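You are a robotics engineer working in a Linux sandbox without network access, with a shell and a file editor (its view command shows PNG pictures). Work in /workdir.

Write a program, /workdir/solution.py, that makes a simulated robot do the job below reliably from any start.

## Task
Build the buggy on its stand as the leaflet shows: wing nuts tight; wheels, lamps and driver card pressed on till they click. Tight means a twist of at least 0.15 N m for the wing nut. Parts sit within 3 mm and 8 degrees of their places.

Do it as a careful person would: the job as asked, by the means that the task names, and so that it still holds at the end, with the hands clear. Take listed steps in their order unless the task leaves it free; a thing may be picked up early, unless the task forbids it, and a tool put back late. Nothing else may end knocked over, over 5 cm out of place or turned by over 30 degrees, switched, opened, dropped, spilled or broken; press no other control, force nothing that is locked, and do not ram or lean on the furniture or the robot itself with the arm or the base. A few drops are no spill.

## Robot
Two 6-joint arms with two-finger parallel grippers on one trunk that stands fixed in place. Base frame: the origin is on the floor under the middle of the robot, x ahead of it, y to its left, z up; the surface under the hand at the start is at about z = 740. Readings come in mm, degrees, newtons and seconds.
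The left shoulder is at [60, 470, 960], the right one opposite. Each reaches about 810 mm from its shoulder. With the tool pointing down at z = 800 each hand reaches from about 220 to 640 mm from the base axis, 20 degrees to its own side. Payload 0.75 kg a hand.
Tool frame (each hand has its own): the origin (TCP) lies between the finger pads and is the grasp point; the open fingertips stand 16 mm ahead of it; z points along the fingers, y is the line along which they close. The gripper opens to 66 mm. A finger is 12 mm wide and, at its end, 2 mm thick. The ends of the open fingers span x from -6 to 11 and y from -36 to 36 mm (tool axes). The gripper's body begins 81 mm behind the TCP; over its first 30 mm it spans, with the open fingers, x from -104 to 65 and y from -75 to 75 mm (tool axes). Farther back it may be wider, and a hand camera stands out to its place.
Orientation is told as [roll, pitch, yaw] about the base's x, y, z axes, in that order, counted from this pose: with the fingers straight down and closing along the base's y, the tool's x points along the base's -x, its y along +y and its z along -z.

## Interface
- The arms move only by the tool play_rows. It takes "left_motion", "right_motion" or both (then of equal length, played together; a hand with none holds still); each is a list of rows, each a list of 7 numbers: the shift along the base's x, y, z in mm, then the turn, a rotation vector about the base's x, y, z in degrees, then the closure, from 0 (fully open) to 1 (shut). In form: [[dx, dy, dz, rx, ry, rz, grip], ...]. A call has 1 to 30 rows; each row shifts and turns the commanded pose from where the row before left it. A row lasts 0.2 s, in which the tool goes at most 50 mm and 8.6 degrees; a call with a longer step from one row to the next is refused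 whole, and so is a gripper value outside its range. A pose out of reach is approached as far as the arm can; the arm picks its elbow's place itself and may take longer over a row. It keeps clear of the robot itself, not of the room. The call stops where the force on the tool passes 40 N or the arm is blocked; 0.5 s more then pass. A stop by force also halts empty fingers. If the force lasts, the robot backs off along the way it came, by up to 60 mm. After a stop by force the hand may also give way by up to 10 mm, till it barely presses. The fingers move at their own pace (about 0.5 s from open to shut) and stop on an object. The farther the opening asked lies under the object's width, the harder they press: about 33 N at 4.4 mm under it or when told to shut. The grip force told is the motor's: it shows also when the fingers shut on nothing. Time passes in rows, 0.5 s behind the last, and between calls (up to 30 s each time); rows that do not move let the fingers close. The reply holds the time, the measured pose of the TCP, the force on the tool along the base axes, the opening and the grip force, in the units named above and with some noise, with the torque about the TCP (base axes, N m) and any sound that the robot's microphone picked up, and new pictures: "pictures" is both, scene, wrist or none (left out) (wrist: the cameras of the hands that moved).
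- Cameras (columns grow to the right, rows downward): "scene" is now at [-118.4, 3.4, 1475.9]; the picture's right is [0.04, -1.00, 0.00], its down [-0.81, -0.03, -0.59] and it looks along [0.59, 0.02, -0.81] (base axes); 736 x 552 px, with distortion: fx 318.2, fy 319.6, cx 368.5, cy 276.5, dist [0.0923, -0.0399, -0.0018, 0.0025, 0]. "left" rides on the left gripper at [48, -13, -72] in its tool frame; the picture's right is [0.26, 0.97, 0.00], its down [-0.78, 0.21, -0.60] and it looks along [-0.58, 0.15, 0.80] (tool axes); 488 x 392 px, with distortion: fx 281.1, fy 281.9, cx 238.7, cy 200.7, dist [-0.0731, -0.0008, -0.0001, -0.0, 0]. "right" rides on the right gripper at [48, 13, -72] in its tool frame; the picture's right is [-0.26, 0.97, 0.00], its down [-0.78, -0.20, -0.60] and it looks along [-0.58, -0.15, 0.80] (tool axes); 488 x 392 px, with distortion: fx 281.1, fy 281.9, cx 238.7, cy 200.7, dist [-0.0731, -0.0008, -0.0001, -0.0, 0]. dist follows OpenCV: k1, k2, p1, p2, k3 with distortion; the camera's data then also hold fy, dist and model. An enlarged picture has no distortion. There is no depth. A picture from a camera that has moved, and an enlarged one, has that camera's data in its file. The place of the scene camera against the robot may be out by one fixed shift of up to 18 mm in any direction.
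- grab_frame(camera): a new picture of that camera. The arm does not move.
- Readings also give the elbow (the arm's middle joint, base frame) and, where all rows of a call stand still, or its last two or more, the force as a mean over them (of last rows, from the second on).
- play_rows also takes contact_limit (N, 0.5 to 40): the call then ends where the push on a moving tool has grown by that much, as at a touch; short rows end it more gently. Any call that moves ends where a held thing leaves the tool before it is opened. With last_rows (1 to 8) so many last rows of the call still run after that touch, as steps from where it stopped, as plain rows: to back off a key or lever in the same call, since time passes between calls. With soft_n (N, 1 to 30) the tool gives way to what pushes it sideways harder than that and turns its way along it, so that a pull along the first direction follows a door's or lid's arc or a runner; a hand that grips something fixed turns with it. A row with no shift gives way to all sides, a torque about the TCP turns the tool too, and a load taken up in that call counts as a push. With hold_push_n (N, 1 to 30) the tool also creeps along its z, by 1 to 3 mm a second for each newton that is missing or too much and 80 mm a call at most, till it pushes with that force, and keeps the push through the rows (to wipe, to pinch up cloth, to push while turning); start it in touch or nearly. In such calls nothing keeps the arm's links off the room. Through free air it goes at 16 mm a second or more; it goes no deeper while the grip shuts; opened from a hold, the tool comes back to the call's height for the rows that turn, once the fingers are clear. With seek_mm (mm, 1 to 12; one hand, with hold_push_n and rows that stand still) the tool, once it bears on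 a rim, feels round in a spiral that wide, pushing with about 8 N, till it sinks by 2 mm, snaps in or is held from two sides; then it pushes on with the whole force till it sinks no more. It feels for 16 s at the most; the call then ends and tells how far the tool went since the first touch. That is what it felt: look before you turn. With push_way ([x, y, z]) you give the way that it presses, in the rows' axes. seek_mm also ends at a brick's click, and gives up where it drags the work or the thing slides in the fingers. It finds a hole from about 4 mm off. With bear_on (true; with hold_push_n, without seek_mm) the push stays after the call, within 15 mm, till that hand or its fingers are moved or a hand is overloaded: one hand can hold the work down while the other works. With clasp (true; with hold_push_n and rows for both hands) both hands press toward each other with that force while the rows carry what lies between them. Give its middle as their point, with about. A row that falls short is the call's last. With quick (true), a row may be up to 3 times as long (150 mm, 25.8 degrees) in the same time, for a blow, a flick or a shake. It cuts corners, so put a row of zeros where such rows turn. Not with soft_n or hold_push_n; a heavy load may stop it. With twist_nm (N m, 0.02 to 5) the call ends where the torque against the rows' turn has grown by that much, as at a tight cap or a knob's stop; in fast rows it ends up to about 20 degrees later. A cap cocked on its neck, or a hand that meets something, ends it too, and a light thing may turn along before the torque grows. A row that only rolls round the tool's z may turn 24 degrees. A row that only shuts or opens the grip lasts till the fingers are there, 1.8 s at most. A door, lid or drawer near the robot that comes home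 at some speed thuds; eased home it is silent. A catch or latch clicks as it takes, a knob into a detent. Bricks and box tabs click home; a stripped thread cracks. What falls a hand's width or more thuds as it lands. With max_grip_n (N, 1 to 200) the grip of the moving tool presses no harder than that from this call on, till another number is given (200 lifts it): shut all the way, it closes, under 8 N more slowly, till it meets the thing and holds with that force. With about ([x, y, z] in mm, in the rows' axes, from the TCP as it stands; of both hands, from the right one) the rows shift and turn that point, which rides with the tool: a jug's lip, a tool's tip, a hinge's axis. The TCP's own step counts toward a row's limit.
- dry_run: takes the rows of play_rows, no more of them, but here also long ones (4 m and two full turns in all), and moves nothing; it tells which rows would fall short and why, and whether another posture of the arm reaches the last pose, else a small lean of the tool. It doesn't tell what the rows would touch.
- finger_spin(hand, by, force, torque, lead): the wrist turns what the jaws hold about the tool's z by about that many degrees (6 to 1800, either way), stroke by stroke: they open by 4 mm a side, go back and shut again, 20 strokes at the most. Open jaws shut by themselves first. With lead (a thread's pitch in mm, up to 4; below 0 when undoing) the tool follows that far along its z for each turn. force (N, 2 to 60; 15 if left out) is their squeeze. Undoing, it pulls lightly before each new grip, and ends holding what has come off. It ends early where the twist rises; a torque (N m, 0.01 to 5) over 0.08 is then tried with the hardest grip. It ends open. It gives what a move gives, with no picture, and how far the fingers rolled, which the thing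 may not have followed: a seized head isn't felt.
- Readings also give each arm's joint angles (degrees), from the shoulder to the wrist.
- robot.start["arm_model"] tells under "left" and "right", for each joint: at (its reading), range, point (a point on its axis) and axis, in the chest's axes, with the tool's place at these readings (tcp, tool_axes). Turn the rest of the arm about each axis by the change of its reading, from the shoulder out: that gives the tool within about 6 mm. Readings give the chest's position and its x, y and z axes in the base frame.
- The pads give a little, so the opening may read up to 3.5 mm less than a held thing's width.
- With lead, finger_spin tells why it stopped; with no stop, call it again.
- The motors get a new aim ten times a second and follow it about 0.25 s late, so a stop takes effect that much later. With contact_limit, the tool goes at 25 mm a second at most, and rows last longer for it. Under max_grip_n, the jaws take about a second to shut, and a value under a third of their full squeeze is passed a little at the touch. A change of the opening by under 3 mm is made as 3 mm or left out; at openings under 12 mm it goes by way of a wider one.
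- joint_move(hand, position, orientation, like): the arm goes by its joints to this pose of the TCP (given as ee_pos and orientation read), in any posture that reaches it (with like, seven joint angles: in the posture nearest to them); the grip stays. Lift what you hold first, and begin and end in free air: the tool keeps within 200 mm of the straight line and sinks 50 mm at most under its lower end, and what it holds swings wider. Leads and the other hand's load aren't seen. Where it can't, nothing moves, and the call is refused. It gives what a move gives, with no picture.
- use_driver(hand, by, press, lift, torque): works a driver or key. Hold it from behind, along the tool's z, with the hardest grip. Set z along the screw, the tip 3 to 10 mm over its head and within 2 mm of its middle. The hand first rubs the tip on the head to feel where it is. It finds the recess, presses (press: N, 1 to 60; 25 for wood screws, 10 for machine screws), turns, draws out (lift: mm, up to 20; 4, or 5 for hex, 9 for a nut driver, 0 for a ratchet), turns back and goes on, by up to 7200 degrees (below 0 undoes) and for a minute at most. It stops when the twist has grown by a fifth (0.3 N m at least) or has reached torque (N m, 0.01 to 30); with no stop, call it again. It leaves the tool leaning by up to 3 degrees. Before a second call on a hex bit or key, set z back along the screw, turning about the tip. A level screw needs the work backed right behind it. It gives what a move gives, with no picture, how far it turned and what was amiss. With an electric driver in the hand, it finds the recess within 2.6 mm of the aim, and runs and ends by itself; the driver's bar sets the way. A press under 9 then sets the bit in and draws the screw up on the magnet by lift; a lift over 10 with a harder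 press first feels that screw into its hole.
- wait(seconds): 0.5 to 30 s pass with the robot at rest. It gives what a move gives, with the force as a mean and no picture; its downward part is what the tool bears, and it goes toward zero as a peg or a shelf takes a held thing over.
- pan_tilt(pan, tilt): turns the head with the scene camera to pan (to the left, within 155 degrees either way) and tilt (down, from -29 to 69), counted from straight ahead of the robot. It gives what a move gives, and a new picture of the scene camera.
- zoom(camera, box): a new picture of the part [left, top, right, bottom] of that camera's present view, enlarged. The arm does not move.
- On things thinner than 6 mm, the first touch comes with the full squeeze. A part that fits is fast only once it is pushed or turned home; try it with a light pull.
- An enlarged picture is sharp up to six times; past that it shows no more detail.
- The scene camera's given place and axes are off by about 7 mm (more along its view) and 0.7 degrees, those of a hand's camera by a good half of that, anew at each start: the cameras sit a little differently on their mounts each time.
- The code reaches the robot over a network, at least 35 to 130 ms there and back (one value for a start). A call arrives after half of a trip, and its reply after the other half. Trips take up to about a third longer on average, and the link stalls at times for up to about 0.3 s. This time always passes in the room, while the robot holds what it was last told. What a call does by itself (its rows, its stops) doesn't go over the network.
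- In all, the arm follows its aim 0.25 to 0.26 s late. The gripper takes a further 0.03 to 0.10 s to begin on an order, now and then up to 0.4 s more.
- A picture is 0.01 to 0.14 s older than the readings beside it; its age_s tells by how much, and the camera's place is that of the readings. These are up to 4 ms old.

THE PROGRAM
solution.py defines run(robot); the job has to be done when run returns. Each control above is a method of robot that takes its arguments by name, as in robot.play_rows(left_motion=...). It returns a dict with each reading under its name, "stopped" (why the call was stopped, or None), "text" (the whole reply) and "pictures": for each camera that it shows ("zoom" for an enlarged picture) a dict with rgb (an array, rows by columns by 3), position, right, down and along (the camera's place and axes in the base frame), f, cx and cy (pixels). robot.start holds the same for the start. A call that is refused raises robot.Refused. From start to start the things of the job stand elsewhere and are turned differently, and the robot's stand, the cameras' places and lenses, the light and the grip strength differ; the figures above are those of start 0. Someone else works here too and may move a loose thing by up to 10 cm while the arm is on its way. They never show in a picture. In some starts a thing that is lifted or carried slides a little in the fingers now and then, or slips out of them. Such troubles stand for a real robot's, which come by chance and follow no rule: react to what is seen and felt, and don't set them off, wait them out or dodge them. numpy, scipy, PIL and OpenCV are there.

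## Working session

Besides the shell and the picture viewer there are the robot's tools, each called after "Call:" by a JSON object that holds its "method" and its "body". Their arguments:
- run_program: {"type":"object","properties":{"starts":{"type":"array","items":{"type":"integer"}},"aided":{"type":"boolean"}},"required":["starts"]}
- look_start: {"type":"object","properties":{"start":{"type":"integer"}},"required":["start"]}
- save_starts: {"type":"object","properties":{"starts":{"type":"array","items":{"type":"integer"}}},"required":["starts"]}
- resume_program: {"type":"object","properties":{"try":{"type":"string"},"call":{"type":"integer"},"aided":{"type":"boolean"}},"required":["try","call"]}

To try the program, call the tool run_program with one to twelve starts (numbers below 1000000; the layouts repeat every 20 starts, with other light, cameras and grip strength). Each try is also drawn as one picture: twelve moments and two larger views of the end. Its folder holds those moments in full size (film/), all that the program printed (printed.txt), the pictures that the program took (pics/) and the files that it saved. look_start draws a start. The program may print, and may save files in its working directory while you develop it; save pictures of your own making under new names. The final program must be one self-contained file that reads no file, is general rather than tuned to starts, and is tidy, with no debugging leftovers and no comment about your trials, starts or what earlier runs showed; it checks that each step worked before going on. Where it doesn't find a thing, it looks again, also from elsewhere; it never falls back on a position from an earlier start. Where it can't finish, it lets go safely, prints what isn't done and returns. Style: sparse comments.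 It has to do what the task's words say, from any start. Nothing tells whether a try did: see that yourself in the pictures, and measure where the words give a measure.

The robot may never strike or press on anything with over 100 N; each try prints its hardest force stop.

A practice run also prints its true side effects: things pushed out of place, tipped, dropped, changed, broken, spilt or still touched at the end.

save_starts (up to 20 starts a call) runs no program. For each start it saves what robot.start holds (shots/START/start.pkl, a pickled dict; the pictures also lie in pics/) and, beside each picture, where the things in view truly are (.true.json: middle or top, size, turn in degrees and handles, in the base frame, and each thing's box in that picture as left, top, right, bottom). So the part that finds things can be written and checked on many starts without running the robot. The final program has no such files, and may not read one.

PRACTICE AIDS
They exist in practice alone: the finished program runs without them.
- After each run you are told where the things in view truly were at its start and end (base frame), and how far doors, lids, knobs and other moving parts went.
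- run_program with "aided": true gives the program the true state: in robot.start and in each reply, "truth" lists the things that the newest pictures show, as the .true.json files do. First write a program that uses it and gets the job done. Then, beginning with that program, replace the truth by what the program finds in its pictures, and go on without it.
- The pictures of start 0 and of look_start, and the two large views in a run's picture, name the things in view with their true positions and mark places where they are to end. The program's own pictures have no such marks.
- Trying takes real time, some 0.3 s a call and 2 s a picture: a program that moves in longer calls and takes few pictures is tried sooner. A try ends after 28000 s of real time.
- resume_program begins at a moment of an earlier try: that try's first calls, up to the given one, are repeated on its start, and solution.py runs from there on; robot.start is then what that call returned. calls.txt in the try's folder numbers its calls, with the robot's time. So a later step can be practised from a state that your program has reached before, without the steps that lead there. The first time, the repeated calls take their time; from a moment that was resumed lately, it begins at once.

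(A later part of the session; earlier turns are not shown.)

```bash
cd /workdir; cat src/75_cell.py src/80_skills.py src/82_screw.py src/90_main.py
```

```text
# ---------------------------------------------------------------- the workplace

KINDS = [MOTOR, WHEEL, BAR, CARD, LAMP, MAST, BATTERY, BUMPER, NUT]


class Part:
    def __init__(self, kind, T):
        self.kind, self.T, self.seat, self.failures = kind, T, None, []


class Cell:
    """The robot, and what is known of the things before it."""

    def __init__(self, robot):
        self.robot, self.bearings, self.chassis = robot, None, ON_STAND
        self.parts, self.seats = [], make_seats()
        self.arms = [Arm(self, 'left', 1), Arm(self, 'right', -1)]
        for arm in self.arms:
            arm.hear(robot.start)
            arm.calibrate(robot.start['pictures'][arm.name])

    def call(self, name, **args):
        try:
            reply = getattr(self.robot, name)(**args)
        except self.robot.Refused as refusal:
            dev.count(None)  #dev
            raise Trouble(f'{name} was refused: {refusal}')
        dev.count(reply)  #dev
        if 'left_ee_pos' in reply:
            self.reply = reply
            for arm in self.arms:
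                arm.hear(reply)
        return reply

    def other(self, arm):
        return self.arms[arm is self.arms[0]]

    def fixed(self):
        return [(BOARD, np.eye(4)), (CHASSIS, self.chassis)]

    def things(self, but=None):
        held = [but] + [arm.part for arm in self.arms]
        return self.fixed() + [(p.kind.shape, p.T) for p in self.parts if p not in held]

    def obstacles(self, but=None):
        return self.things(but) + [(ROOM, np.eye(4)), (TRUNK, inv(self.bearings.board()))]

    def loose(self, kind):
        return [p for p in self.parts if p.kind is kind and not p.seat]

    def overview(self):
        """A sharp view of the whole board from the head, with both arms out of the way."""
        for arm in self.arms:
            if not arm.parked:
                arm.park()
        for pan, tilt in ((3, 48), (-8, 42), (12, 54)):
            pic = self.call('pan_tilt', pan=pan, tilt=tilt)['pictures']['scene']
            whole = View(pic)
            board = mat_pose(whole)
            if board is not None:
                break
        else:
            raise Trouble('the mat is not to be seen')
        uv = whole.project(apply(board, [(x, y, z) for x, z in ((-225, -9), (215, 90)) for y in (-560, 580)]))[0]
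        lo, hi = np.maximum(uv.min(0), 0), np.minimum(uv.max(0), (whole.w, whole.h))
        size = vec(4 / 3, 1) * max(hi[1] - lo[1], (hi[0] - lo[0]) / 3.8)
        boxes = [np.r_[x, lo[1], x + size[0], min(lo[1] + size[1], whole.h)] for x in np.linspace(lo[0], hi[0] - size[0], 3)]
        view = mosaic([self.call('zoom', camera='scene', box=[int(n) for n in b])['pictures']['zoom'] for b in boxes])
        camera, view.T = view.T, inv(board) @ view.T
        for prior in (spread(6, (0.8, 0.8, 0.6)), spread(2, 0.3)):
            view.T = inv(track([view], self.fixed(), [], vec(0, 0, 0), prior, 900).M) @ view.T
        self.bearings = self.bearings or Bearings(camera @ inv(view.T))
        return view

    def survey(self):
        """Finds the loose parts anew."""
        view = self.overview()
        self.parts = [p for p in self.parts if p.seat]
        finder = Finder(view, self.things())
        for kind in KINDS:
            wanted = sum(s.kind is kind and not s.part for s in self.seats)
            found = finder.find(kind, wanted) if wanted else []
            if 0 < len(found) < wanted:
                found += finder.find(kind, wanted - len(found))
            self.parts += [Part(kind, T) for T in found]
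        dev.snap(view, self.things()[2:], self.fixed(), 'survey')  #dev

    def vantage(self, arm, point, far):
        """An easy tool pose from which the hand's camera sees a point at that distance, and its cost."""
        towards = point - inv(arm.board)[:3] @ vec(60, 470 * arm.side, 960, 1)
        bearing, sight = math.atan2(towards[1], towards[0]) / RAD, unit(TIP + Z * 25 - arm.mount[:3, 3])
        found = []
        for yaw in (bearing, bearing - 45, bearing + 45):
            for lean in (0, 15, 30, 45, 60):
                for roll in (0, 45, -45, 90, -90, 160):
                    R = about_z(yaw) @ about_y(-lean) @ DOWN @ about_z(roll)
                    T = pose(point - R @ (arm.mount[:3, 3] + sight * far), R)
                    found.append((float(strain(arm, T)) + norm(between(arm.tool, T)[3:]) / 150, len(found), T))
        for cost, _, T in sorted(found):
            if np.isfinite(cost) and clearance(apply(T, hand_points(WIDE)), self.obstacles(), 0, 20) > 15:
                return T, cost
        return None, np.inf

    def orient(self, arm):
        """Lets an arm find its bearings by the chassis."""
        for far in (260, 200, 320):
            T = self.vantage(arm, apply(self.chassis, vec(-40, 0, 0)), far)[0]
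            if T is not None:
                arm.travel(T)
                if arm.look().sure and arm.look().sure:
                    return
        raise Trouble(f'the {arm.name} hand does not see the chassis')
# ---------------------------------------------------------------- skills

def follow_part(cell, arm, view, part, shift, turn):
    """Refines the pose of a part that lies free. Returns how well it fits."""
    kind, around = part.kind, cell.things(part)
    level = settle(kind, part.T, around)[1]
    fit = track([view], [(kind.shape, part.T)], around + arm.body(), apply(part.T, kind.shape.centre),
                leeway(kind, level, shift, turn), 300)
    dev.note('part', kind.name, between(part.T, fit.M @ part.T), fit.quality, fit.points)  #dev
    dev.snap(view, [(kind.shape, fit.M @ part.T)], around + arm.body(), 'part')  #dev
    if fit.quality > 0.4 and fit.points > 20:
        part.T = fit.M @ part.T
        return True
    return False


def follow_load(cell, arm, view, shift=1.0, turn=3.0):
    """Refines the pose of the part in the hand. Returns whether it is seen there."""
    kind, tool = arm.part.kind, arm.tool
    prior = spread((shift, 0.3 * shift, shift), (0.3 * turn, turn, 0.3 * turn), tool[:3, :3])
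    around = cell.things() + arm.body()[:2]
    fit = track([view], [(kind.shape, arm.load)], around, apply(tool, TIP), prior, 300)
    dev.note('load', between(np.eye(4), inv(tool) @ fit.M @ tool, TIP), fit.quality, fit.points)  #dev
    if fit.quality > 0.4 and fit.points > 20:
        arm.grasp = inv(fit.M @ arm.load) @ tool
        return True
    return False


def follow_chassis(cell, arm, view, about):
    """The chassis has a little play on its stand."""
    around = [t for t in cell.things() if t[0] is not CHASSIS] + arm.body()
    fit = track([view], [(CHASSIS, cell.chassis)], around, about, spread((0.5, 0.5, 0.25), (0.15, 0.15, 0.25)), 400, False)
    dev.note('chassis', between(ON_STAND, fit.M @ cell.chassis, about), fit.quality, fit.points)  #dev
    return fit.M @ cell.chassis if fit.quality > 0.3 else cell.chassis


def goals_of(cell, seat):
    goal = shifted(cell.chassis @ seat.T, -seat.way * seat.drop)
    return [goal @ pose(R=R) for R in turns(Z, 15, 180 if seat.kind is NUT else 1)]


def make_plan(cell, part, seat, arm=None, near=None):
    def shun(arm, T):
        cost = sum(6 for a, U in part.failures if a is arm and norm(between(T, U) * (1, 1, 1, 0.3, 0.3, 0.3)) < 8)
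        return cost + (0 if near is None else min(1.5, norm(between(near, T)) / 15))

    arms = [arm, cell.other(arm)] if arm else cell.arms
    return plan(part.kind, part.T, goals_of(cell, seat), seat.way, seat.travel - seat.drop, arms, cell.obstacles(part),
                (arm.grasp, arm.width) if arm else None, shun, seat.fuss)


def pick(cell, part, seat):
    """Takes a part in the way that suits its seat. Returns the arm that holds it."""
    leg = make_plan(cell, part, seat)
    for _ in range(4):
        if leg is None:
            raise Trouble(f'there is no way to take the {part.kind.name}')
        arm, take = leg.arm, leg.take
        dev.note('leg', seat.name, arm.name, leg.cost, leg.last, 'lean', angle(take.T[:3, 2], -Z), 'open', take.opening, take.back)  #dev
        arm.closure = 1 - take.opening / WIDE
        over = shifted(take.T, take.back * 28 + Z * 8)
        if norm(between(arm.tool, over)) > 12:
            arm.travel(over)
        if not follow_part(cell, arm, arm.look(), part, 3, 8):
            raise Trouble(f'the {part.kind.name} is not where it was')
        leg = make_plan(cell, part, seat, near=take.T)
        if leg and leg.arm is arm and norm(between(take.T, leg.take.T)) < 14:
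            break
    take, grasp = leg.take, inv(part.T) @ leg.take.T
    arm.closure = 1 - take.opening / WIDE
    arm.glide(shifted(take.T, take.back * 22), shifted(take.T, take.back * 9))
    if not follow_part(cell, arm, arm.look(), part, 1.2, 3):
        raise Trouble(f'the {part.kind.name} is not where it was')
    T = part.T @ grasp
    arm.glide(shifted(T, take.back * 1.5), pace=4)
    arm.settle(T, take.back)
    dev.note('pinch off', between(T, arm.tool))  #dev
    off = apply(inv(T), apply(arm.tool, TIP)) - TIP
    arm.grip(0)
    dev.note('width', arm.opening, leg.width)  #dev
    if not leg.width - 4.5 < arm.opening < leg.width + 2.5:
        arm.grip(take.opening)
        arm.glide(shifted(arm.tool, take.back * 30))
        raise Trouble(f'the {part.kind.name} was not caught')
    arm.part, arm.width, arm.grasp = part, leg.width, grasp @ pose(off * (1, 0, 1))
    arm.glide(shifted(arm.tool, Z * 30), pace=8)
    view = arm.look()
    follow_load(cell, arm, view, 1.5, 4)
    dev.snap(view, arm.body()[2:], cell.things() + arm.body()[:2], 'held')  #dev
    return arm


def let_go(arm, stance):
    part = arm.part
    part.T = arm.load
    arm.grip(stance.opening)
    arm.part = None
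    arm.glide(shifted(arm.tool, stance.back * 8), shifted(arm.tool, stance.back * 30), pace=8)


def set_down(cell, arm, leg):
    part, to = arm.part, leg.to
    arm.travel(shifted(to, Z * 22) @ arm.grasp)
    follow_load(cell, arm, arm.look())
    arm.glide(shifted(to, Z * 6) @ arm.grasp, shifted(to, Z * -0.5) @ arm.grasp, pace=5)
    let_go(arm, leg.leave)
    part.T = settle(part.kind, part.T, cell.things(part))[0]
    follow_part(cell, arm, arm.look(), part, 2, 5)


def nearest_goal(kind, goal, T):
    """The pose nearest to T in which a part is at its goal."""
    best = max(goal @ kind.twins, key=lambda U: np.trace(U[:3, :3].T @ T[:3, :3]))
    if kind.axis is not None or kind is NUT:
        axis = best[:3, :3] @ (Z if kind is NUT else kind.axis)
        best = motion(np.r_[0, 0, 0, axis * (between(best, T)[3:] @ axis)], best[:3, 3]) @ best
    return best


class Fitting:
    """Brings the part in an arm's hand into its seat. Heights count from where it enters, against the seat's way."""

    def __init__(self, cell, arm, seat, goal):
        self.cell, self.arm, self.seat, self.goal, self.way = cell, arm, seat, goal, seat.way
        inward = goal[:3, :3].T @ self.way
        self.keys = seat.kind.keys + inward * (seat.kind.shape.points @ inward).max()

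    def at(self, height, aside=0.0):
        return shifted(self.goal, aside - self.way * (self.seat.travel + height)) @ self.arm.grasp

    @property
    def offsets(self):
        return apply(self.arm.load, self.keys) - apply(self.goal, self.keys) + self.way * self.seat.travel

    @property
    def height(self):
        return float(-self.offsets.mean(0) @ self.way)

    def state(self, tag):  #dev
        off = self.offsets  #dev
        dev.note('  ', tag, 'aside', (off - np.outer(off @ self.way, self.way)).mean(0), 'h', -off @ self.way, 'turn', between(self.goal, self.arm.load)[3:], 'F', self.arm.force)  #dev

    def measure(self):
        cell, arm = self.cell, self.arm
        view = arm.look()
        follow_load(cell, arm, view)
        chassis = follow_chassis(cell, arm, view, self.goal[:3, 3])
        self.goal = nearest_goal(self.seat.kind, chassis @ self.seat.T, arm.load)
        dev.snap(view, arm.body()[2:] + [(CHASSIS, chassis)], [t for t in cell.things() if t[0] is not CHASSIS] + arm.body()[:2], 'ins')  #dev
        self.state('seen')  #dev

    def come(self):
        self.arm.travel(shifted(self.at(8), Z * 14))
        self.measure()

    def enter(self, depth=1.2):
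        """Tries lightly, again and again, till the part has gone in by `depth`."""
        arm, way = self.arm, self.way
        rng = np.random.default_rng(0)
        for attempt in range(40):
            slant = arm.slant(self.goal[:3, 3], way, BOTH[attempt // 6 % 2])
            aside = np.cross(way, rng.normal(size=3)) * min(0.6, 0.03 * attempt)
            lift = [shifted(arm.tool, -way * 5)] if self.height < 3 else []
            arm.glide(*lift, self.at(0, aside - slant * 8), self.at(0, aside - slant * 4.5), pace=5)
            self.state('glide')  #dev
            if attempt % 3 == 0:
                self.measure()
            for _ in range(3):
                if self.height > 2.2:
                    arm.creep(arm.onward(aside - slant * max(1.4, self.height - 4) - self.offsets.mean(0), slant))
                    self.state('creep')  #dev
            step = arm.onward(aside - self.offsets.mean(0), slant)
            miss = self.offsets + step - aside
            if self.height > -depth and np.linalg.norm(np.cross(miss, way), axis=1).max() > self.seat.room + 0.6:
                continue
            arm.creep(step + way * (depth + 2))
            self.state('stroke')  #dev
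            if self.height < -depth:
                self.measure()
                if self.height < -depth:
                    dev.note('ENTERED', self.seat.name, attempt)  #dev
                    return
        raise Trouble(f'the {self.seat.name} does not go in')


def insert(cell, arm, seat, leg):
    part, kind = arm.part, arm.part.kind
    fitting = Fitting(cell, arm, seat, leg.to)
    fitting.come()
    fitting.enter()
    arm.glide(fitting.at(seat.drop - seat.travel - 1.5), pace=4)
    fitting.measure()
    let_go(arm, leg.leave)
    view, goal = arm.look(), shifted(fitting.goal, Z * 4.5 * (kind is NUT))
    fit = track([view], [(kind.shape, goal)], cell.things(part) + arm.body(), goal[:3, 3], spread(1.5, 2), 300)
    part.T = fit.M @ goal
    dev.note('PLACED', seat.name, between(goal, part.T), fit.quality)  #dev
    dev.snap(view, [(kind.shape, part.T)], cell.things(part) + arm.body(), 'placed')  #dev
    part.seat, seat.part = seat, part


def mount(cell, seat):
    goal = cell.chassis @ seat.T
    part = min(cell.loose(seat.kind), key=lambda p: norm(p.T[:3, 3] - goal[:3, 3]))
    for _ in range(4):
        arm = pick(cell, part, seat)
        leg = make_plan(cell, part, seat, arm)
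        if leg is None:
            raise Trouble('no way on')
        if leg.last:
            insert(cell, arm, seat, leg)
            if seat.kind is NUT:
                Spanner(cell, seat).tighten()
            return
        set_down(cell, arm, leg)
# ---------------------------------------------------------------- wing nuts

class Spanner:
    """Turns a wing nut with the fingers as an open fork, which leans no more than the arm's reach demands."""
    GAP, END, TWIST = 16.0, 160.0, 0.3

    def __init__(self, cell, seat):
        self.cell, self.seat, self.nut = cell, seat, seat.part
        for self.lean in range(dev.CFG.get('lean', 0), 50):
            for self.arm in cell.arms:
                towards = self.nut.T[:3, 3] - apply(inv(self.arm.board), vec(60, 470 * self.arm.side, 960))
                self.R = about_z(math.atan2(towards[1], towards[0]) / RAD) @ about_y(-self.lean) @ DOWN
                if inverse(self.arm.side, self.arm.board @ self.at(90))[1] < 589:
                    return
        raise Trouble(f'the {seat.name} is out of reach')

    @property
    def height(self):
        return self.nut.T[2, 3] - (self.cell.chassis @ self.seat.T)[2, 3]

    def at(self, roll, lift=0.0):
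        R = self.R @ about_z(roll)
        up = max(np.clip(self.height, 0, 6) + 4, 1.5 + 10.3 * math.sin(self.lean * RAD))
        return pose((self.cell.chassis @ self.seat.T)[:3, 3] + Z * (up + lift) - R @ TIP, R)

    def wings(self):
        """The least roll at which the fork lies along the wings."""
        u = self.R.T @ self.nut.T[:3, 0]
        return (math.atan2(u[1], u[0]) / RAD + self.END) % 180 - self.END

    def measure(self):
        cell, arm, nut = self.cell, self.arm, self.nut
        view, fits = arm.look(), []
        for turn in (0, 30, -30, 60, -60, 90):
            T = pose((*(cell.chassis @ self.seat.T)[:2, 3], nut.T[2, 3]), about_z(turn + math.atan2(nut.T[1, 0], nut.T[0, 0]) / RAD))
            fit = track([view], [(NUT.shape, T)], cell.things(nut) + arm.body(), T[:3, 3], spread((0.7, 0.7, 1.5), (1.5, 1.5, 12)), 300)
            fits.append((fit.quality, turn, fit.M @ T))
            if fit.quality > 0.62:
                break
        quality, turn, T = max(fits)
        dev.note('nut', (inv(cell.chassis) @ T)[:3, 3], 'turned', between(nut.T, T)[5], 'tilt', angle(T[:3, 2], Z), quality, len(fits))  #dev
        dev.snap(view, [(NUT.shape, T)], cell.things(nut) + arm.body(), 'nut')  #dev
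        if quality < 0.45:
            raise Trouble(f'the {self.seat.name} is not on its stud')
        nut.T = T

    @property
    def rolled(self):
        x = self.R.T @ self.arm.tool[:3, 0]
        return math.atan2(x[1], x[0]) / RAD

    def stroke(self):
        """Turns the nut as far as the wrist goes. Returns how far it followed before it resisted, or None."""
        arm, start, before = self.arm, self.wings(), self.nut.T
        if abs(start - self.rolled) > 25:
            arm.roll(start - self.rolled)
        arm.glide(self.at(start, 15), self.at(start, 5), self.at(start), pace=6)
        rolls = np.linspace(start, self.END, int((self.END - start) / 7.7) + 2)[1:]
        limit = dict(twist_nm=self.TWIST) if self.height < 2.2 else {}
        stopped = arm.follow([arm.joints(self.at(r, (start - r) / 150)) for r in rolls], free=False, **limit)
        end = self.rolled
        dev.note('rolled', start, end, 'off', between(self.at(end), arm.tool)[:3], 'w', arm.opening)  #dev
        if stopped or arm.opening > self.GAP + 0.6:
            arm.grip(self.GAP + 5)
        arm.follow([arm.joints(self.at(end - 7 * k, h)) for k, h in enumerate((0, 1, 5, 11, 17), 1)], free=False)
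        self.nut.T = before @ pose(R=about_z(-max(0, end - start - 42)))
        arm.closure = 1 - self.GAP / WIDE
        arm.sync()
        arm.roll(self.wings() - self.rolled)
        self.measure()
        return NUT.turn(before, self.nut.T) if stopped and end - start < 100 else None

    def tighten(self):
        arm = self.arm
        arm.closure = 1 - self.GAP / WIDE
        arm.travel(self.at(self.wings(), 22))
        self.measure()
        for _ in range(24):
            turned = self.stroke()
            if turned is not None and turned < 25 and self.height < 1.2:
                dev.note('TIGHT', turned, self.height)  #dev
                return
        raise Trouble(f'the {self.seat.name} does not come tight')
# ---------------------------------------------------------------- the job

def run(robot):
    cell = dev.resume(robot, globals())  #dev
    if cell is None:  #dev
        cell = Cell(robot)
        cell.survey()
        for arm in cell.arms[::-1]:
            cell.orient(arm)
        dev.checkpoint(cell, 'start')  #dev
    for seat in cell.seats[:dev.UPTO]:
        if not seat.part:
            mount(cell, seat)
            dev.checkpoint(cell, seat.name)  #dev
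```

```bash
cd /workdir; cat src/60_plan.py src/30_vision.py
```

```text
# ---------------------------------------------------------------- planning

# What stands round the board: the leaflet, the cloth and the wall; and the robot's own trunk, in the base frame.
ROOM = Shape([box(200, 400, -290, 290, TABLE_Z, 320, WHITE), box(130, 400, -650, -450, TABLE_Z, 50, TEAL),
              box(-400, 500, 670, 800, TABLE_Z, 800, WHITE)])
TRUNK = Shape([box(-300, 180, -650, 650, 700, 835, DARK)] + [rod((60, 470 * s), 85, 835, 1000, DARK) for s in BOTH])
REGRASP = 5.0


class Grasps:
    """All the ways to pinch a kind of part: tool poses in the part's frame, widths and costs."""
    made = {}

    def __init__(self, kind):
        poses, widths, costs = [], [], []
        for point, axis, width, past in kind.pinches:
            first = unit(np.cross(axis, X if abs(axis[2]) > 0.9 else Z))
            for y in (axis, -axis):
                for R in turns(axis, 7.5):
                    R = np.array([np.cross(y, R @ first), y, R @ first]).T
                    G = pose(point - R @ (TIP - Z * past), R)
                    if clearance(apply(G, hand_points(width + 1)), [(kind.shape, np.eye(4))], HAND_SLACK * 0.3) > 0:
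                        aside = norm(point - kind.shape.solids[0].centre) / kind.shape.radius
                        poses.append(G)
                        widths.append(width)
                        costs.append(2.0 * aside ** 2 + 4.0 * (np.abs(axis).max() < 0.99 and kind is not MAST) + (0 if kind.axis is None else 1.0 * (R[:, 2] @ kind.axis) ** 2))
        self.G, self.width, self.cost = np.array(poses), np.array(widths), np.array(costs)

    @classmethod
    def of(cls, kind):
        if kind not in cls.made:
            cls.made[kind] = cls(kind)
        return cls.made[kind]


def strain(arm, T):
    """How awkward these tool poses are for an arm: infinite where it cannot take them."""
    q, d = inverse(arm.side, arm.board @ T)
    sight = -(T[..., 2, :3] @ unit(TIP - LENS))
    cost = (np.maximum(d - 545, 0) / 24) ** 2 + (np.maximum(0.8 - sight, 0) / 0.2) ** 2 + 1.5 * (1 + T[..., 2, 2])
    cost += (np.maximum(25 - q[..., 4], 0) / 8) ** 2 + (np.maximum(abs(q[..., 5]) - 110, 0) / 50) ** 2
    return np.where(within(q, d, vec(6, 6, 6, 20, 6, 17), 597), cost, np.inf)


def off_ground(T, floor):
    """Whether the fingertips and the palm's corners stay over a flat."""
    corners = np.r_[PALM.points, [(x, y, 16) for x in (-1, 9) for y in (-5, 5)]]
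    return (T[..., 2, :3] @ corners.T + T[..., 2, 3:]).min(-1) > floor


class Stance:
    """A tool pose at a part, with the opening and the way by which the empty fingers come or go."""

    def __init__(self, T, opening, back, room):
        self.T, self.opening, self.back, self.room = T, opening, back, room


def stance(arm, T, width, own, things, way=None, travel=8.0):
    """The roomiest stance at tool pose T, or None. The part, held, moves `travel` against `way` from there."""
    def room(U, opening, against):
        return clearance(apply(U, hand_points(opening)), against, HAND_SLACK, 4)

    carried = shifted(T, -travel * (-Z if way is None else way))
    least = min(room(T, width + 5, things), 4 if way is None else room(carried, width + 1, things))
    if least < 0.7 or not np.isfinite(strain(arm, carried)):
        return None
    for opening in (min(width + 16, WIDE), min(width + 10, WIDE), width + 5):
        if opening > width + 5 and room(T, opening, things) < least - 0.7:
            continue
        for back in (Z, unit(Z - T[:3, 2]), -T[:3, 2]):
            if all(room(shifted(T, back * d), opening, things + own) > 1.0 for d in (7, 16, 30)):
                return Stance(T, opening, back, least)
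    return None


class Leg:
    """One carry: the arm takes the part as at `take` and leaves it at the pose `to` as at `leave`."""

    def __init__(self, arm, width, take, leave, to, last, cost):
        self.arm, self.width, self.take, self.leave, self.to, self.last, self.cost = arm, width, take, leave, to, last, cost


def free_spots(kind, things):
    """Poses in which a part can be set down on the mat."""
    spots = [vec(x, y, 0) for x, ys in ((-133, (0, 60, 130, 210, 300)), (-60, (95, 180, 280, 370)), (20, (110, 190, 270)))
             for y in {s * y for y in ys for s in BOTH}]
    found = []
    for rest, R in enumerate(kind.rests[:kind.steady]):
        upright = [S for S in kind.twins if R[2, :3] @ S[:3, :3] @ R[2, :3] > 0.99]
        outline = apply(R, kind.outline)
        outline = outline[outline[:, 2] < outline[:, 2].min() + 12] * (1, 1, 0) + Z * 6
        for at in spots:
            roomy = clearance((at + Z * 6)[None], things, 0, 99) > kind.shape.radius + 12
            for yaw in np.arange(0, 360 / len(upright), 15):
                P = apply(pose(at, about_z(yaw)), outline)
                if (np.abs(P[:, :2]) < MAT - 3).all() and (roomy or clearance(P, things) > 5.9):
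                    found.append(lying(kind, rest, at, yaw))
    return np.array(found).reshape(-1, 4, 4)


def plan(kind, start, goals, way, travel, arms, things, grasps=None, shun=lambda arm, T: 0, fuss=lambda arm, T: 0):
    """The first leg of the easiest way to bring a part from `start` to one of the goals, by regrasps if need be.

    With `grasps`, the part is in the first arm's hand in that one way.
    """
    table = Grasps.of(kind)
    G, width, extra = table.G, table.width, table.cost
    if grasps is not None:
        G, width, extra = np.r_[G, [grasps[0]]], np.r_[width, grasps[1]], np.r_[extra, 0]
    places, rows = [], []

    def add(poses, nodes, floor):
        poses, nodes = np.repeat(poses, len(kind.twins), 0) @ np.tile(kind.twins, (len(poses), 1, 1)), np.repeat(nodes, len(kind.twins))
        levels, group = np.unique(poses[:, 2].round(3), axis=0, return_inverse=True)
        for j in range(len(levels)):
            i = np.nonzero(group == j)[0]
            k = np.nonzero(off_ground(poses[i[0]] @ G, floor))[0]
            T = poses[i, None] @ G[k]
            for a, arm in enumerate(arms):
                cost = strain(arm, T) + extra[k] / 2 + (fuss(arm, T) if nodes[0] == 1 else 0)
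                ii, kk = np.nonzero(np.isfinite(cost))
                rows.append(np.c_[len(places) + i[ii], nodes[i[ii]], a * len(G) + k[kk], cost[ii, kk]])
        places.extend(poses)

    seen = {}

    def check(row):
        place, node, (a, k) = places[int(row[0])], int(row[1]), divmod(int(row[2]), len(G))
        T = place @ G[k]
        key = (a, node, *T[:3].round(1).ravel())
        if key not in seen:
            seen[key] = stance(arms[a], T, width[k], [(kind.shape, place)], things, *((way, travel + 3) if node == 1 else ()))
        return seen[key]

    add(np.array(goals), np.ones(len(goals)), 0)
    if grasps is None:
        add(start[None], np.zeros(1), TABLE_Z)
    else:
        rows.append(np.array([[0, 0, len(G) - 1, 0]]))
    best = None
    for regrasps in (False, True):
        if regrasps:
            spots = free_spots(kind, things)
            add(spots, np.arange(len(spots)) + 2, 1.0)
        E = np.concatenate(rows)
        node, key, cost = E[:, 1].astype(int), E[:, 2].astype(int), E[:, 3].copy()
        cost[node > 1] += REGRASP / 2
        checked = (node == 0) & (grasps is not None)
        while True:
            path, total = cheapest(node, key, cost)
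            todo = [i for i in path if not checked[i]]
            if not todo or (best and total >= best.cost):
                break
            alike = [np.nonzero((node == node[i]) & ~checked & (np.abs(cost - cost[i]) < 1e-6))[0] for i in todo]
            for i in np.unique(np.concatenate(alike)):
                s, checked[i] = check(E[i]), True
                cost[i] += np.inf if s is None else 0.35 * (4 - s.room) ** 1.5 + (shun(arms[key[i] // len(G)], s.T) if node[i] == 0 else 0)
        if path and not todo and (best is None or total < best.cost):
            a, k = divmod(key[path[0]], len(G))
            take = None if grasps is not None else check(E[path[0]])
            best = Leg(arms[a], width[k], take, check(E[path[1]]), places[int(E[path[1], 0])], len(path) == 2, total)
            best.info = [(arms[key[i] // len(G)].name[0], round(cost[i], 1), E[i]) for i in path], places, G
        if best and best.cost < REGRASP + 3:
            break
    return best


def cheapest(node, key, cost):
    """The cheapest chain of entries from node 0 to node 1; entries with the same key are joined by a carry."""
    value = np.full(max(node.max(initial=0), 1) + 1, np.inf)
    value[1] = 0
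    for _ in range(3 if len(value) > 2 else 1):
        onward = np.full(key.max(initial=0) + 1, np.inf)
        landing = np.where(node > 0, cost + value[node], np.inf)
        np.minimum.at(onward, key, landing)
        leaving = cost + onward[key]
        value[:] = np.inf
        np.minimum.at(value, node, leaving)
        value[1] = 0
    path, at = [], 0
    while at != 1 and np.isfinite(value[0]) and len(path) < 6:
        i = np.where(node == at, leaving, np.inf).argmin()
        j = np.where(key == key[i], landing, np.inf).argmin()
        path, at = path + [i, j], node[j]
    return path, value[0]
# ---------------------------------------------------------------- vision

# Brightness counts for less than hue, so that shadows make weak edges.
TONE = np.array([[0.29, 0.29, 0.29], [0.71, 0.0, -0.71], [-0.41, 0.82, -0.41]])
BLACK = 14.0


def camera_pose(pic):
    u, _, vt = np.linalg.svd(np.array([pic['right'], pic['down'], pic['along']], float).T)
    return pose(pic['position'], u @ vt)


class View:
    """A picture without distortion, and the pose T of its camera."""

    def __init__(self, pic, T=None):
        rgb = np.ascontiguousarray(pic['rgb'])
        self.h, self.w = rgb.shape[:2]
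        self.f, self.c = float(pic['f']), vec(pic['cx'], pic['cy'])
        self.valid = np.ones((self.h, self.w), np.uint8)
        if pic.get('dist') is not None:
            K = np.array([[self.f, 0, self.c[0]], [0, pic.get('fy', self.f), self.c[1]], [0, 0, 1]])
            new = np.array([[self.f, 0, self.c[0]], [0, self.f, self.c[1]], [0, 0, 1]])
            maps = cv2.initUndistortRectifyMap(K, vec(*pic['dist']), None, new, (self.w, self.h), cv2.CV_32FC1)
            rgb = cv2.remap(rgb, *maps, cv2.INTER_CUBIC, borderMode=cv2.BORDER_REPLICATE)
            self.valid = cv2.remap(self.valid, *maps, cv2.INTER_NEAREST)
        self.rgb = rgb
        self.smooth = cv2.GaussianBlur(rgb.astype(np.float32), (0, 0), 0.8)
        self.T = camera_pose(pic) if T is None else T

    def project(self, P):
        Q = (np.asarray(P, float) - self.T[:3, 3]) @ self.T[:3, :3]
        return Q[..., :2] * self.f / np.maximum(Q[..., 2:], 1e-3) + self.c, Q[..., 2]

    def rays(self, uv):
        D = np.c_[(np.atleast_2d(uv) - self.c) / self.f, np.ones(len(np.atleast_2d(uv)))]
        return D / np.linalg.norm(D, axis=1)[:, None] @ self.T[:3, :3].T

    def on_level(self, uv, z):
        D = self.rays(uv)
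        return self.T[:3, 3] + D * ((z - self.T[2, 3]) / D[:, 2])[:, None]

    def inside(self, uv, margin=0):
        return ((uv >= margin) & (uv <= vec(self.w, self.h) - 1 - margin)).all(-1)

    def sample(self, uv):
        uv = np.asarray(uv, np.float32)
        return cv2.remap(self.smooth, uv[..., 0], uv[..., 1], cv2.INTER_LINEAR, borderMode=cv2.BORDER_REPLICATE)


class Edges:
    """Visible edge points of the movers in a view, and how well each fits at every sideways offset."""

    def __init__(self, view, movers, others, reach, count):
        self.view, self.n = view, 0
        eye = view.T[:3, 3]
        rows = []
        for k, (s, T) in enumerate(movers):
            to = apply(inv(T), eye) - s.a
            f1, f2 = (to * s.n1).sum(1) > 0, (to * s.n2).sum(1) > 0
            i = np.nonzero(np.where(s.smooth, f1 != f2, f1 | f2))[0]
            rows.append(np.c_[apply(T, s.a[i]), apply(T, s.b[i]), s.trust[i], s.line[i], np.full(len(i), k), i])
        E = np.concatenate(rows)
        (ua, za), (ub, zb) = view.project(E[:, :3]), view.project(E[:, 3:6])
        keep = (za > 15) & (zb > 15) & (view.inside(ua) | view.inside(ub) | view.inside((ua + ub) / 2))
        E, along = E[keep], (ub - ua)[keep]
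        length = np.linalg.norm(along, axis=1)
        share = length * np.where(E[:, 7], 0.5, 1.0)
        if share.sum() < 30:
            return
        ends = np.cumsum(share)
        gap = max(2.5, ends[-1] / (2 * count))
        at = np.arange(gap / 2, ends[-1], gap)
        i = np.searchsorted(ends, at)
        part = 1 - (ends[i] - at) / share[i]
        E, tangent = E[i], along[i] / length[i, None]
        P = E[:, :3] + (E[:, 3:6] - E[:, :3]) * part[:, None]
        uv, depth = view.project(P)
        normal = tangent[:, ::-1] * (1, -1)
        line = E[:, 7] > 0
        off = np.where(line, 3.0, 1.3)[:, None] * normal
        dist, colour, who = cast(movers + others, eye, view.rays(np.r_[uv, uv - off, uv + off]))
        n = len(P)
        tone = np.log(colour + BLACK) @ TONE.T
        expect = tone[2 * n:] - tone[n:2 * n]
        strength = np.linalg.norm(expect, axis=1)
        own = (who[n:2 * n] == E[:, 8]) | (who[2 * n:] == E[:, 8])
        shiny = np.array([s.shiny for s, _ in movers])[E[:, 8].astype(int)]
        keep = view.inside(uv, 3) & own & (dist[:n] > np.linalg.norm(P - eye, axis=1) - 0.4)
        keep &= np.where(line, (strength < 0.05) & (depth < 2.2 * view.f), (strength > 0.1) | shiny)
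        keep[keep] = view.valid[uv[keep, 1].astype(int), uv[keep, 0].astype(int)] > 0
        self.n = int(keep.sum())
        if not self.n:
            return
        self.P, self.uv, self.normal, self.line = P[keep], uv[keep], normal[keep], line[keep]
        self.owner, self.edge, self.part = E[keep, 8].astype(int), E[keep, 9].astype(int), part[keep]
        self.reach = reach
        self.shiny = shiny[keep]
        strength[keep] = np.where(self.shiny, np.where(who[n:2 * n] == who[2 * n:], 0.4, 0.55)[keep], strength[keep])
        self.weight = E[keep, 6] * np.where(self.line, 0.8, np.minimum(1, strength[keep] / 0.55) ** 2)
        self.rate(tangent[keep], expect[keep], strength[keep], depth[keep])

    def rate(self, tangent, expect, strength, depth):
        steps = np.arange(-self.reach - 4, self.reach + 5)
        grid = self.uv[:, None] + steps[:, None] * self.normal[:, None]
        rgb = sum(self.view.sample(grid + t * tangent[:, None]) for t in (-1.5, 0, 1.5)) / 3 + BLACK
        way = expect / np.maximum(strength, 1e-6)[:, None]
        log = np.log(rgb)
        jump = (log[:, 6:-2] - log[:, 2:-6]) @ TONE.T
        good = np.einsum('nsc,nc->ns', jump, way)
        size = np.linalg.norm(jump, axis=2) + 1e-6
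        score = np.minimum(1, np.maximum(good, 0) / np.clip(0.45 * strength, 0.1, 0.5)[:, None]) * (good / size) ** 2
        mix = (way @ TONE)[:, None] / (rgb[:, 6:-2] + rgb[:, 2:-6])
        d = rgb[:, 2:] - rgb[:, :-2]
        left, mid, right = [(d[:, 2 + j:d.shape[1] - 4 + j] * mix).sum(2) for j in range(3)]
        if self.shiny.any():
            # Bare metal may look bright or dark.
            score[self.shiny] = np.minimum(1, size[self.shiny] / 0.4)
            slope = np.linalg.norm((d / (rgb[:, 2:] + rgb[:, :-2]) ** 0.5)[self.shiny] @ TONE.T, axis=2)
            left[self.shiny], mid[self.shiny], right[self.shiny] = [slope[:, 2 + j:slope.shape[1] - 4 + j] for j in range(3)]
        if self.line.any():
            grey = log[self.line] @ vec(0.45, 0.4, 0.15)
            m = grey.shape[1]
            wide = (self.view.f / depth[self.line] > 3)[:, None]
            rise = np.where(wide, grey[:, 4:-4] - np.maximum(grey[:, :-8], grey[:, 8:]),
                            grey[:, 4:-4] - np.maximum(grey[:, 2:-6], grey[:, 6:-2]))
            score[self.line] = np.clip((rise - 0.008) / 0.04, 0, 1)
            left[self.line], mid[self.line], right[self.line] = [grey[:, 3 + j:m - 5 + j] for j in range(3)]
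        peak = (mid >= left) & (mid > right) & self.view.inside(grid[:, 4:-4], 1)
        self.score = np.where(peak, score, 0).astype(np.float32)
        self.offset = steps[4:-4] + np.clip(0.5 * (right - left) / np.maximum(2 * mid - left - right, 1e-9), -0.5, 0.5)

    def slopes(self):
        """Sideways picture motion of each point, in pixels for a shift along the world's axes."""
        v = self.view
        Q = (self.P - v.T[:3, 3]) @ v.T[:3, :3]
        return np.c_[self.normal, -(self.normal * Q[:, :2]).sum(1) / Q[:, 2]] * (v.f / Q[:, 2:]) @ v.T[:3, :3].T

    def jacobian(self, about):
        g = self.slopes()
        return np.c_[g, np.cross(self.P - about, g) * RAD]


def search(score, weight, J, start, rng):
    """The best of many guesses z (in prior deviations) for edges that move by J (z - start)."""
    reach = score.shape[1] // 2
    rows = np.arange(len(J))[:, None] * (2 * reach + 3)
    scale = np.sqrt((J ** 2).sum(1) @ weight / weight.sum())
    best, size = start[None], np.eye(6)
    _, sv, vt = np.linalg.svd(J * np.sqrt(weight / weight.sum())[:, None], full_matrices=False)
    for blur, guesses in ((max(scale / 4, 1.5), 1500), (max(scale / 8, 1.2), 900), (max(scale / 16, 1.0), 900), (1.0, 600)):
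        k = np.exp(-0.5 * (np.arange(-reach, reach + 1)[:, None] - np.arange(-reach, reach + 1)) ** 2 / blur ** 2)
        soft = np.minimum(score @ k.astype(np.float32), 1)
        soft = np.pad((soft - soft.mean(1, keepdims=True)) * weight[:, None].astype(np.float32), ((0, 0), (1, 1))).ravel()
        for _ in range(2):
            z = np.r_[best, best[rng.integers(len(best), size=guesses)] + rng.normal(size=(guesses, 6)) @ size]
            at = np.clip(np.rint(J @ (z - start).T), -reach - 1, reach + 1).astype(int) + reach + 1
            value = soft[rows + at].sum(0) / weight.sum() - 0.004 * (z ** 2).sum(1)
            best = z[np.argsort(-value)[:12]]
            size = np.minimum(0.7, 0.8 * blur / np.maximum(sv, 1e-9))[:, None] * vt
    return best[0]


class Fit:
    def __init__(self, M, quality=0.0, points=0, cov=None):
        self.M, self.quality, self.points, self.cov = M, quality, points, cov


def track(views, movers, others, about, prior, count=500, wide=True, z=np.zeros(6)):
    """The motion M of the movers that best lays their edges on the views; prior is a covariance root."""
    rng = np.random.default_rng(0)
    fit = Fit(np.eye(4), cov=prior @ prior.T)
    for stage in range(0 if wide else 1, 3):
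        d = prior @ z
        M = motion(d, about)
        moved = [(s, M @ T) for s, T in movers]
        reach = 6
        if stage == 0:
            eye = views[0].T[:3, 3]
            far = max(40.0, min(norm(apply(T, s.centre) - eye) for s, T in movers))
            arm = min(max(norm(apply(T, s.centre) - about) + s.radius for s, T in movers), far)
            sway = np.abs(prior[:3]).max() + np.abs(prior[3:]).max() * RAD * arm
            reach = int(np.clip(3 * sway * max(v.f for v in views) / far, 8, 90))
        found = [e for e in (Edges(v, moved, others, reach, count) for v in views) if e.n]
        if sum(e.n for e in found) < 12:
            return fit
        J = np.concatenate([e.jacobian(about + d[:3]) for e in found]) @ prior
        score, offset, weight = [np.concatenate([getattr(e, k) for e in found]) for k in ('score', 'offset', 'weight')]
        start = z.copy()
        if stage == 0:
            z = search(score, weight, J, start, rng)
        rows = np.arange(len(J))
        for width in ((3.0, 2.0, 1.5), (2.5, 1.5, 1.0, 1.0), (1.2, 0.9, 0.8))[stage]:
            miss = offset - (J @ (z - start))[:, None]
            pull = score * np.exp(-0.5 * (miss / width) ** 2)
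            pick = pull.argmax(1)
            w = pull[rows, pick] * weight
            # Errors of neighbouring points are alike, so many points count as few.
            w = w * min(1.0, 60 / max(w.sum(), 1e-6)) / 0.6 ** 2
            H = J.T @ (J * w[:, None]) + np.eye(6)
            z = z + np.linalg.solve(H, J.T @ (w * miss[rows, pick]) - z)
        met = (score * np.exp(-0.5 * (miss / 1.5) ** 2)).max(1)
        fit = Fit(motion(prior @ z, about), float(met @ weight / weight.sum()), float(weight.sum()),
                  prior @ np.linalg.inv(H) @ prior.T)
    return fit
```

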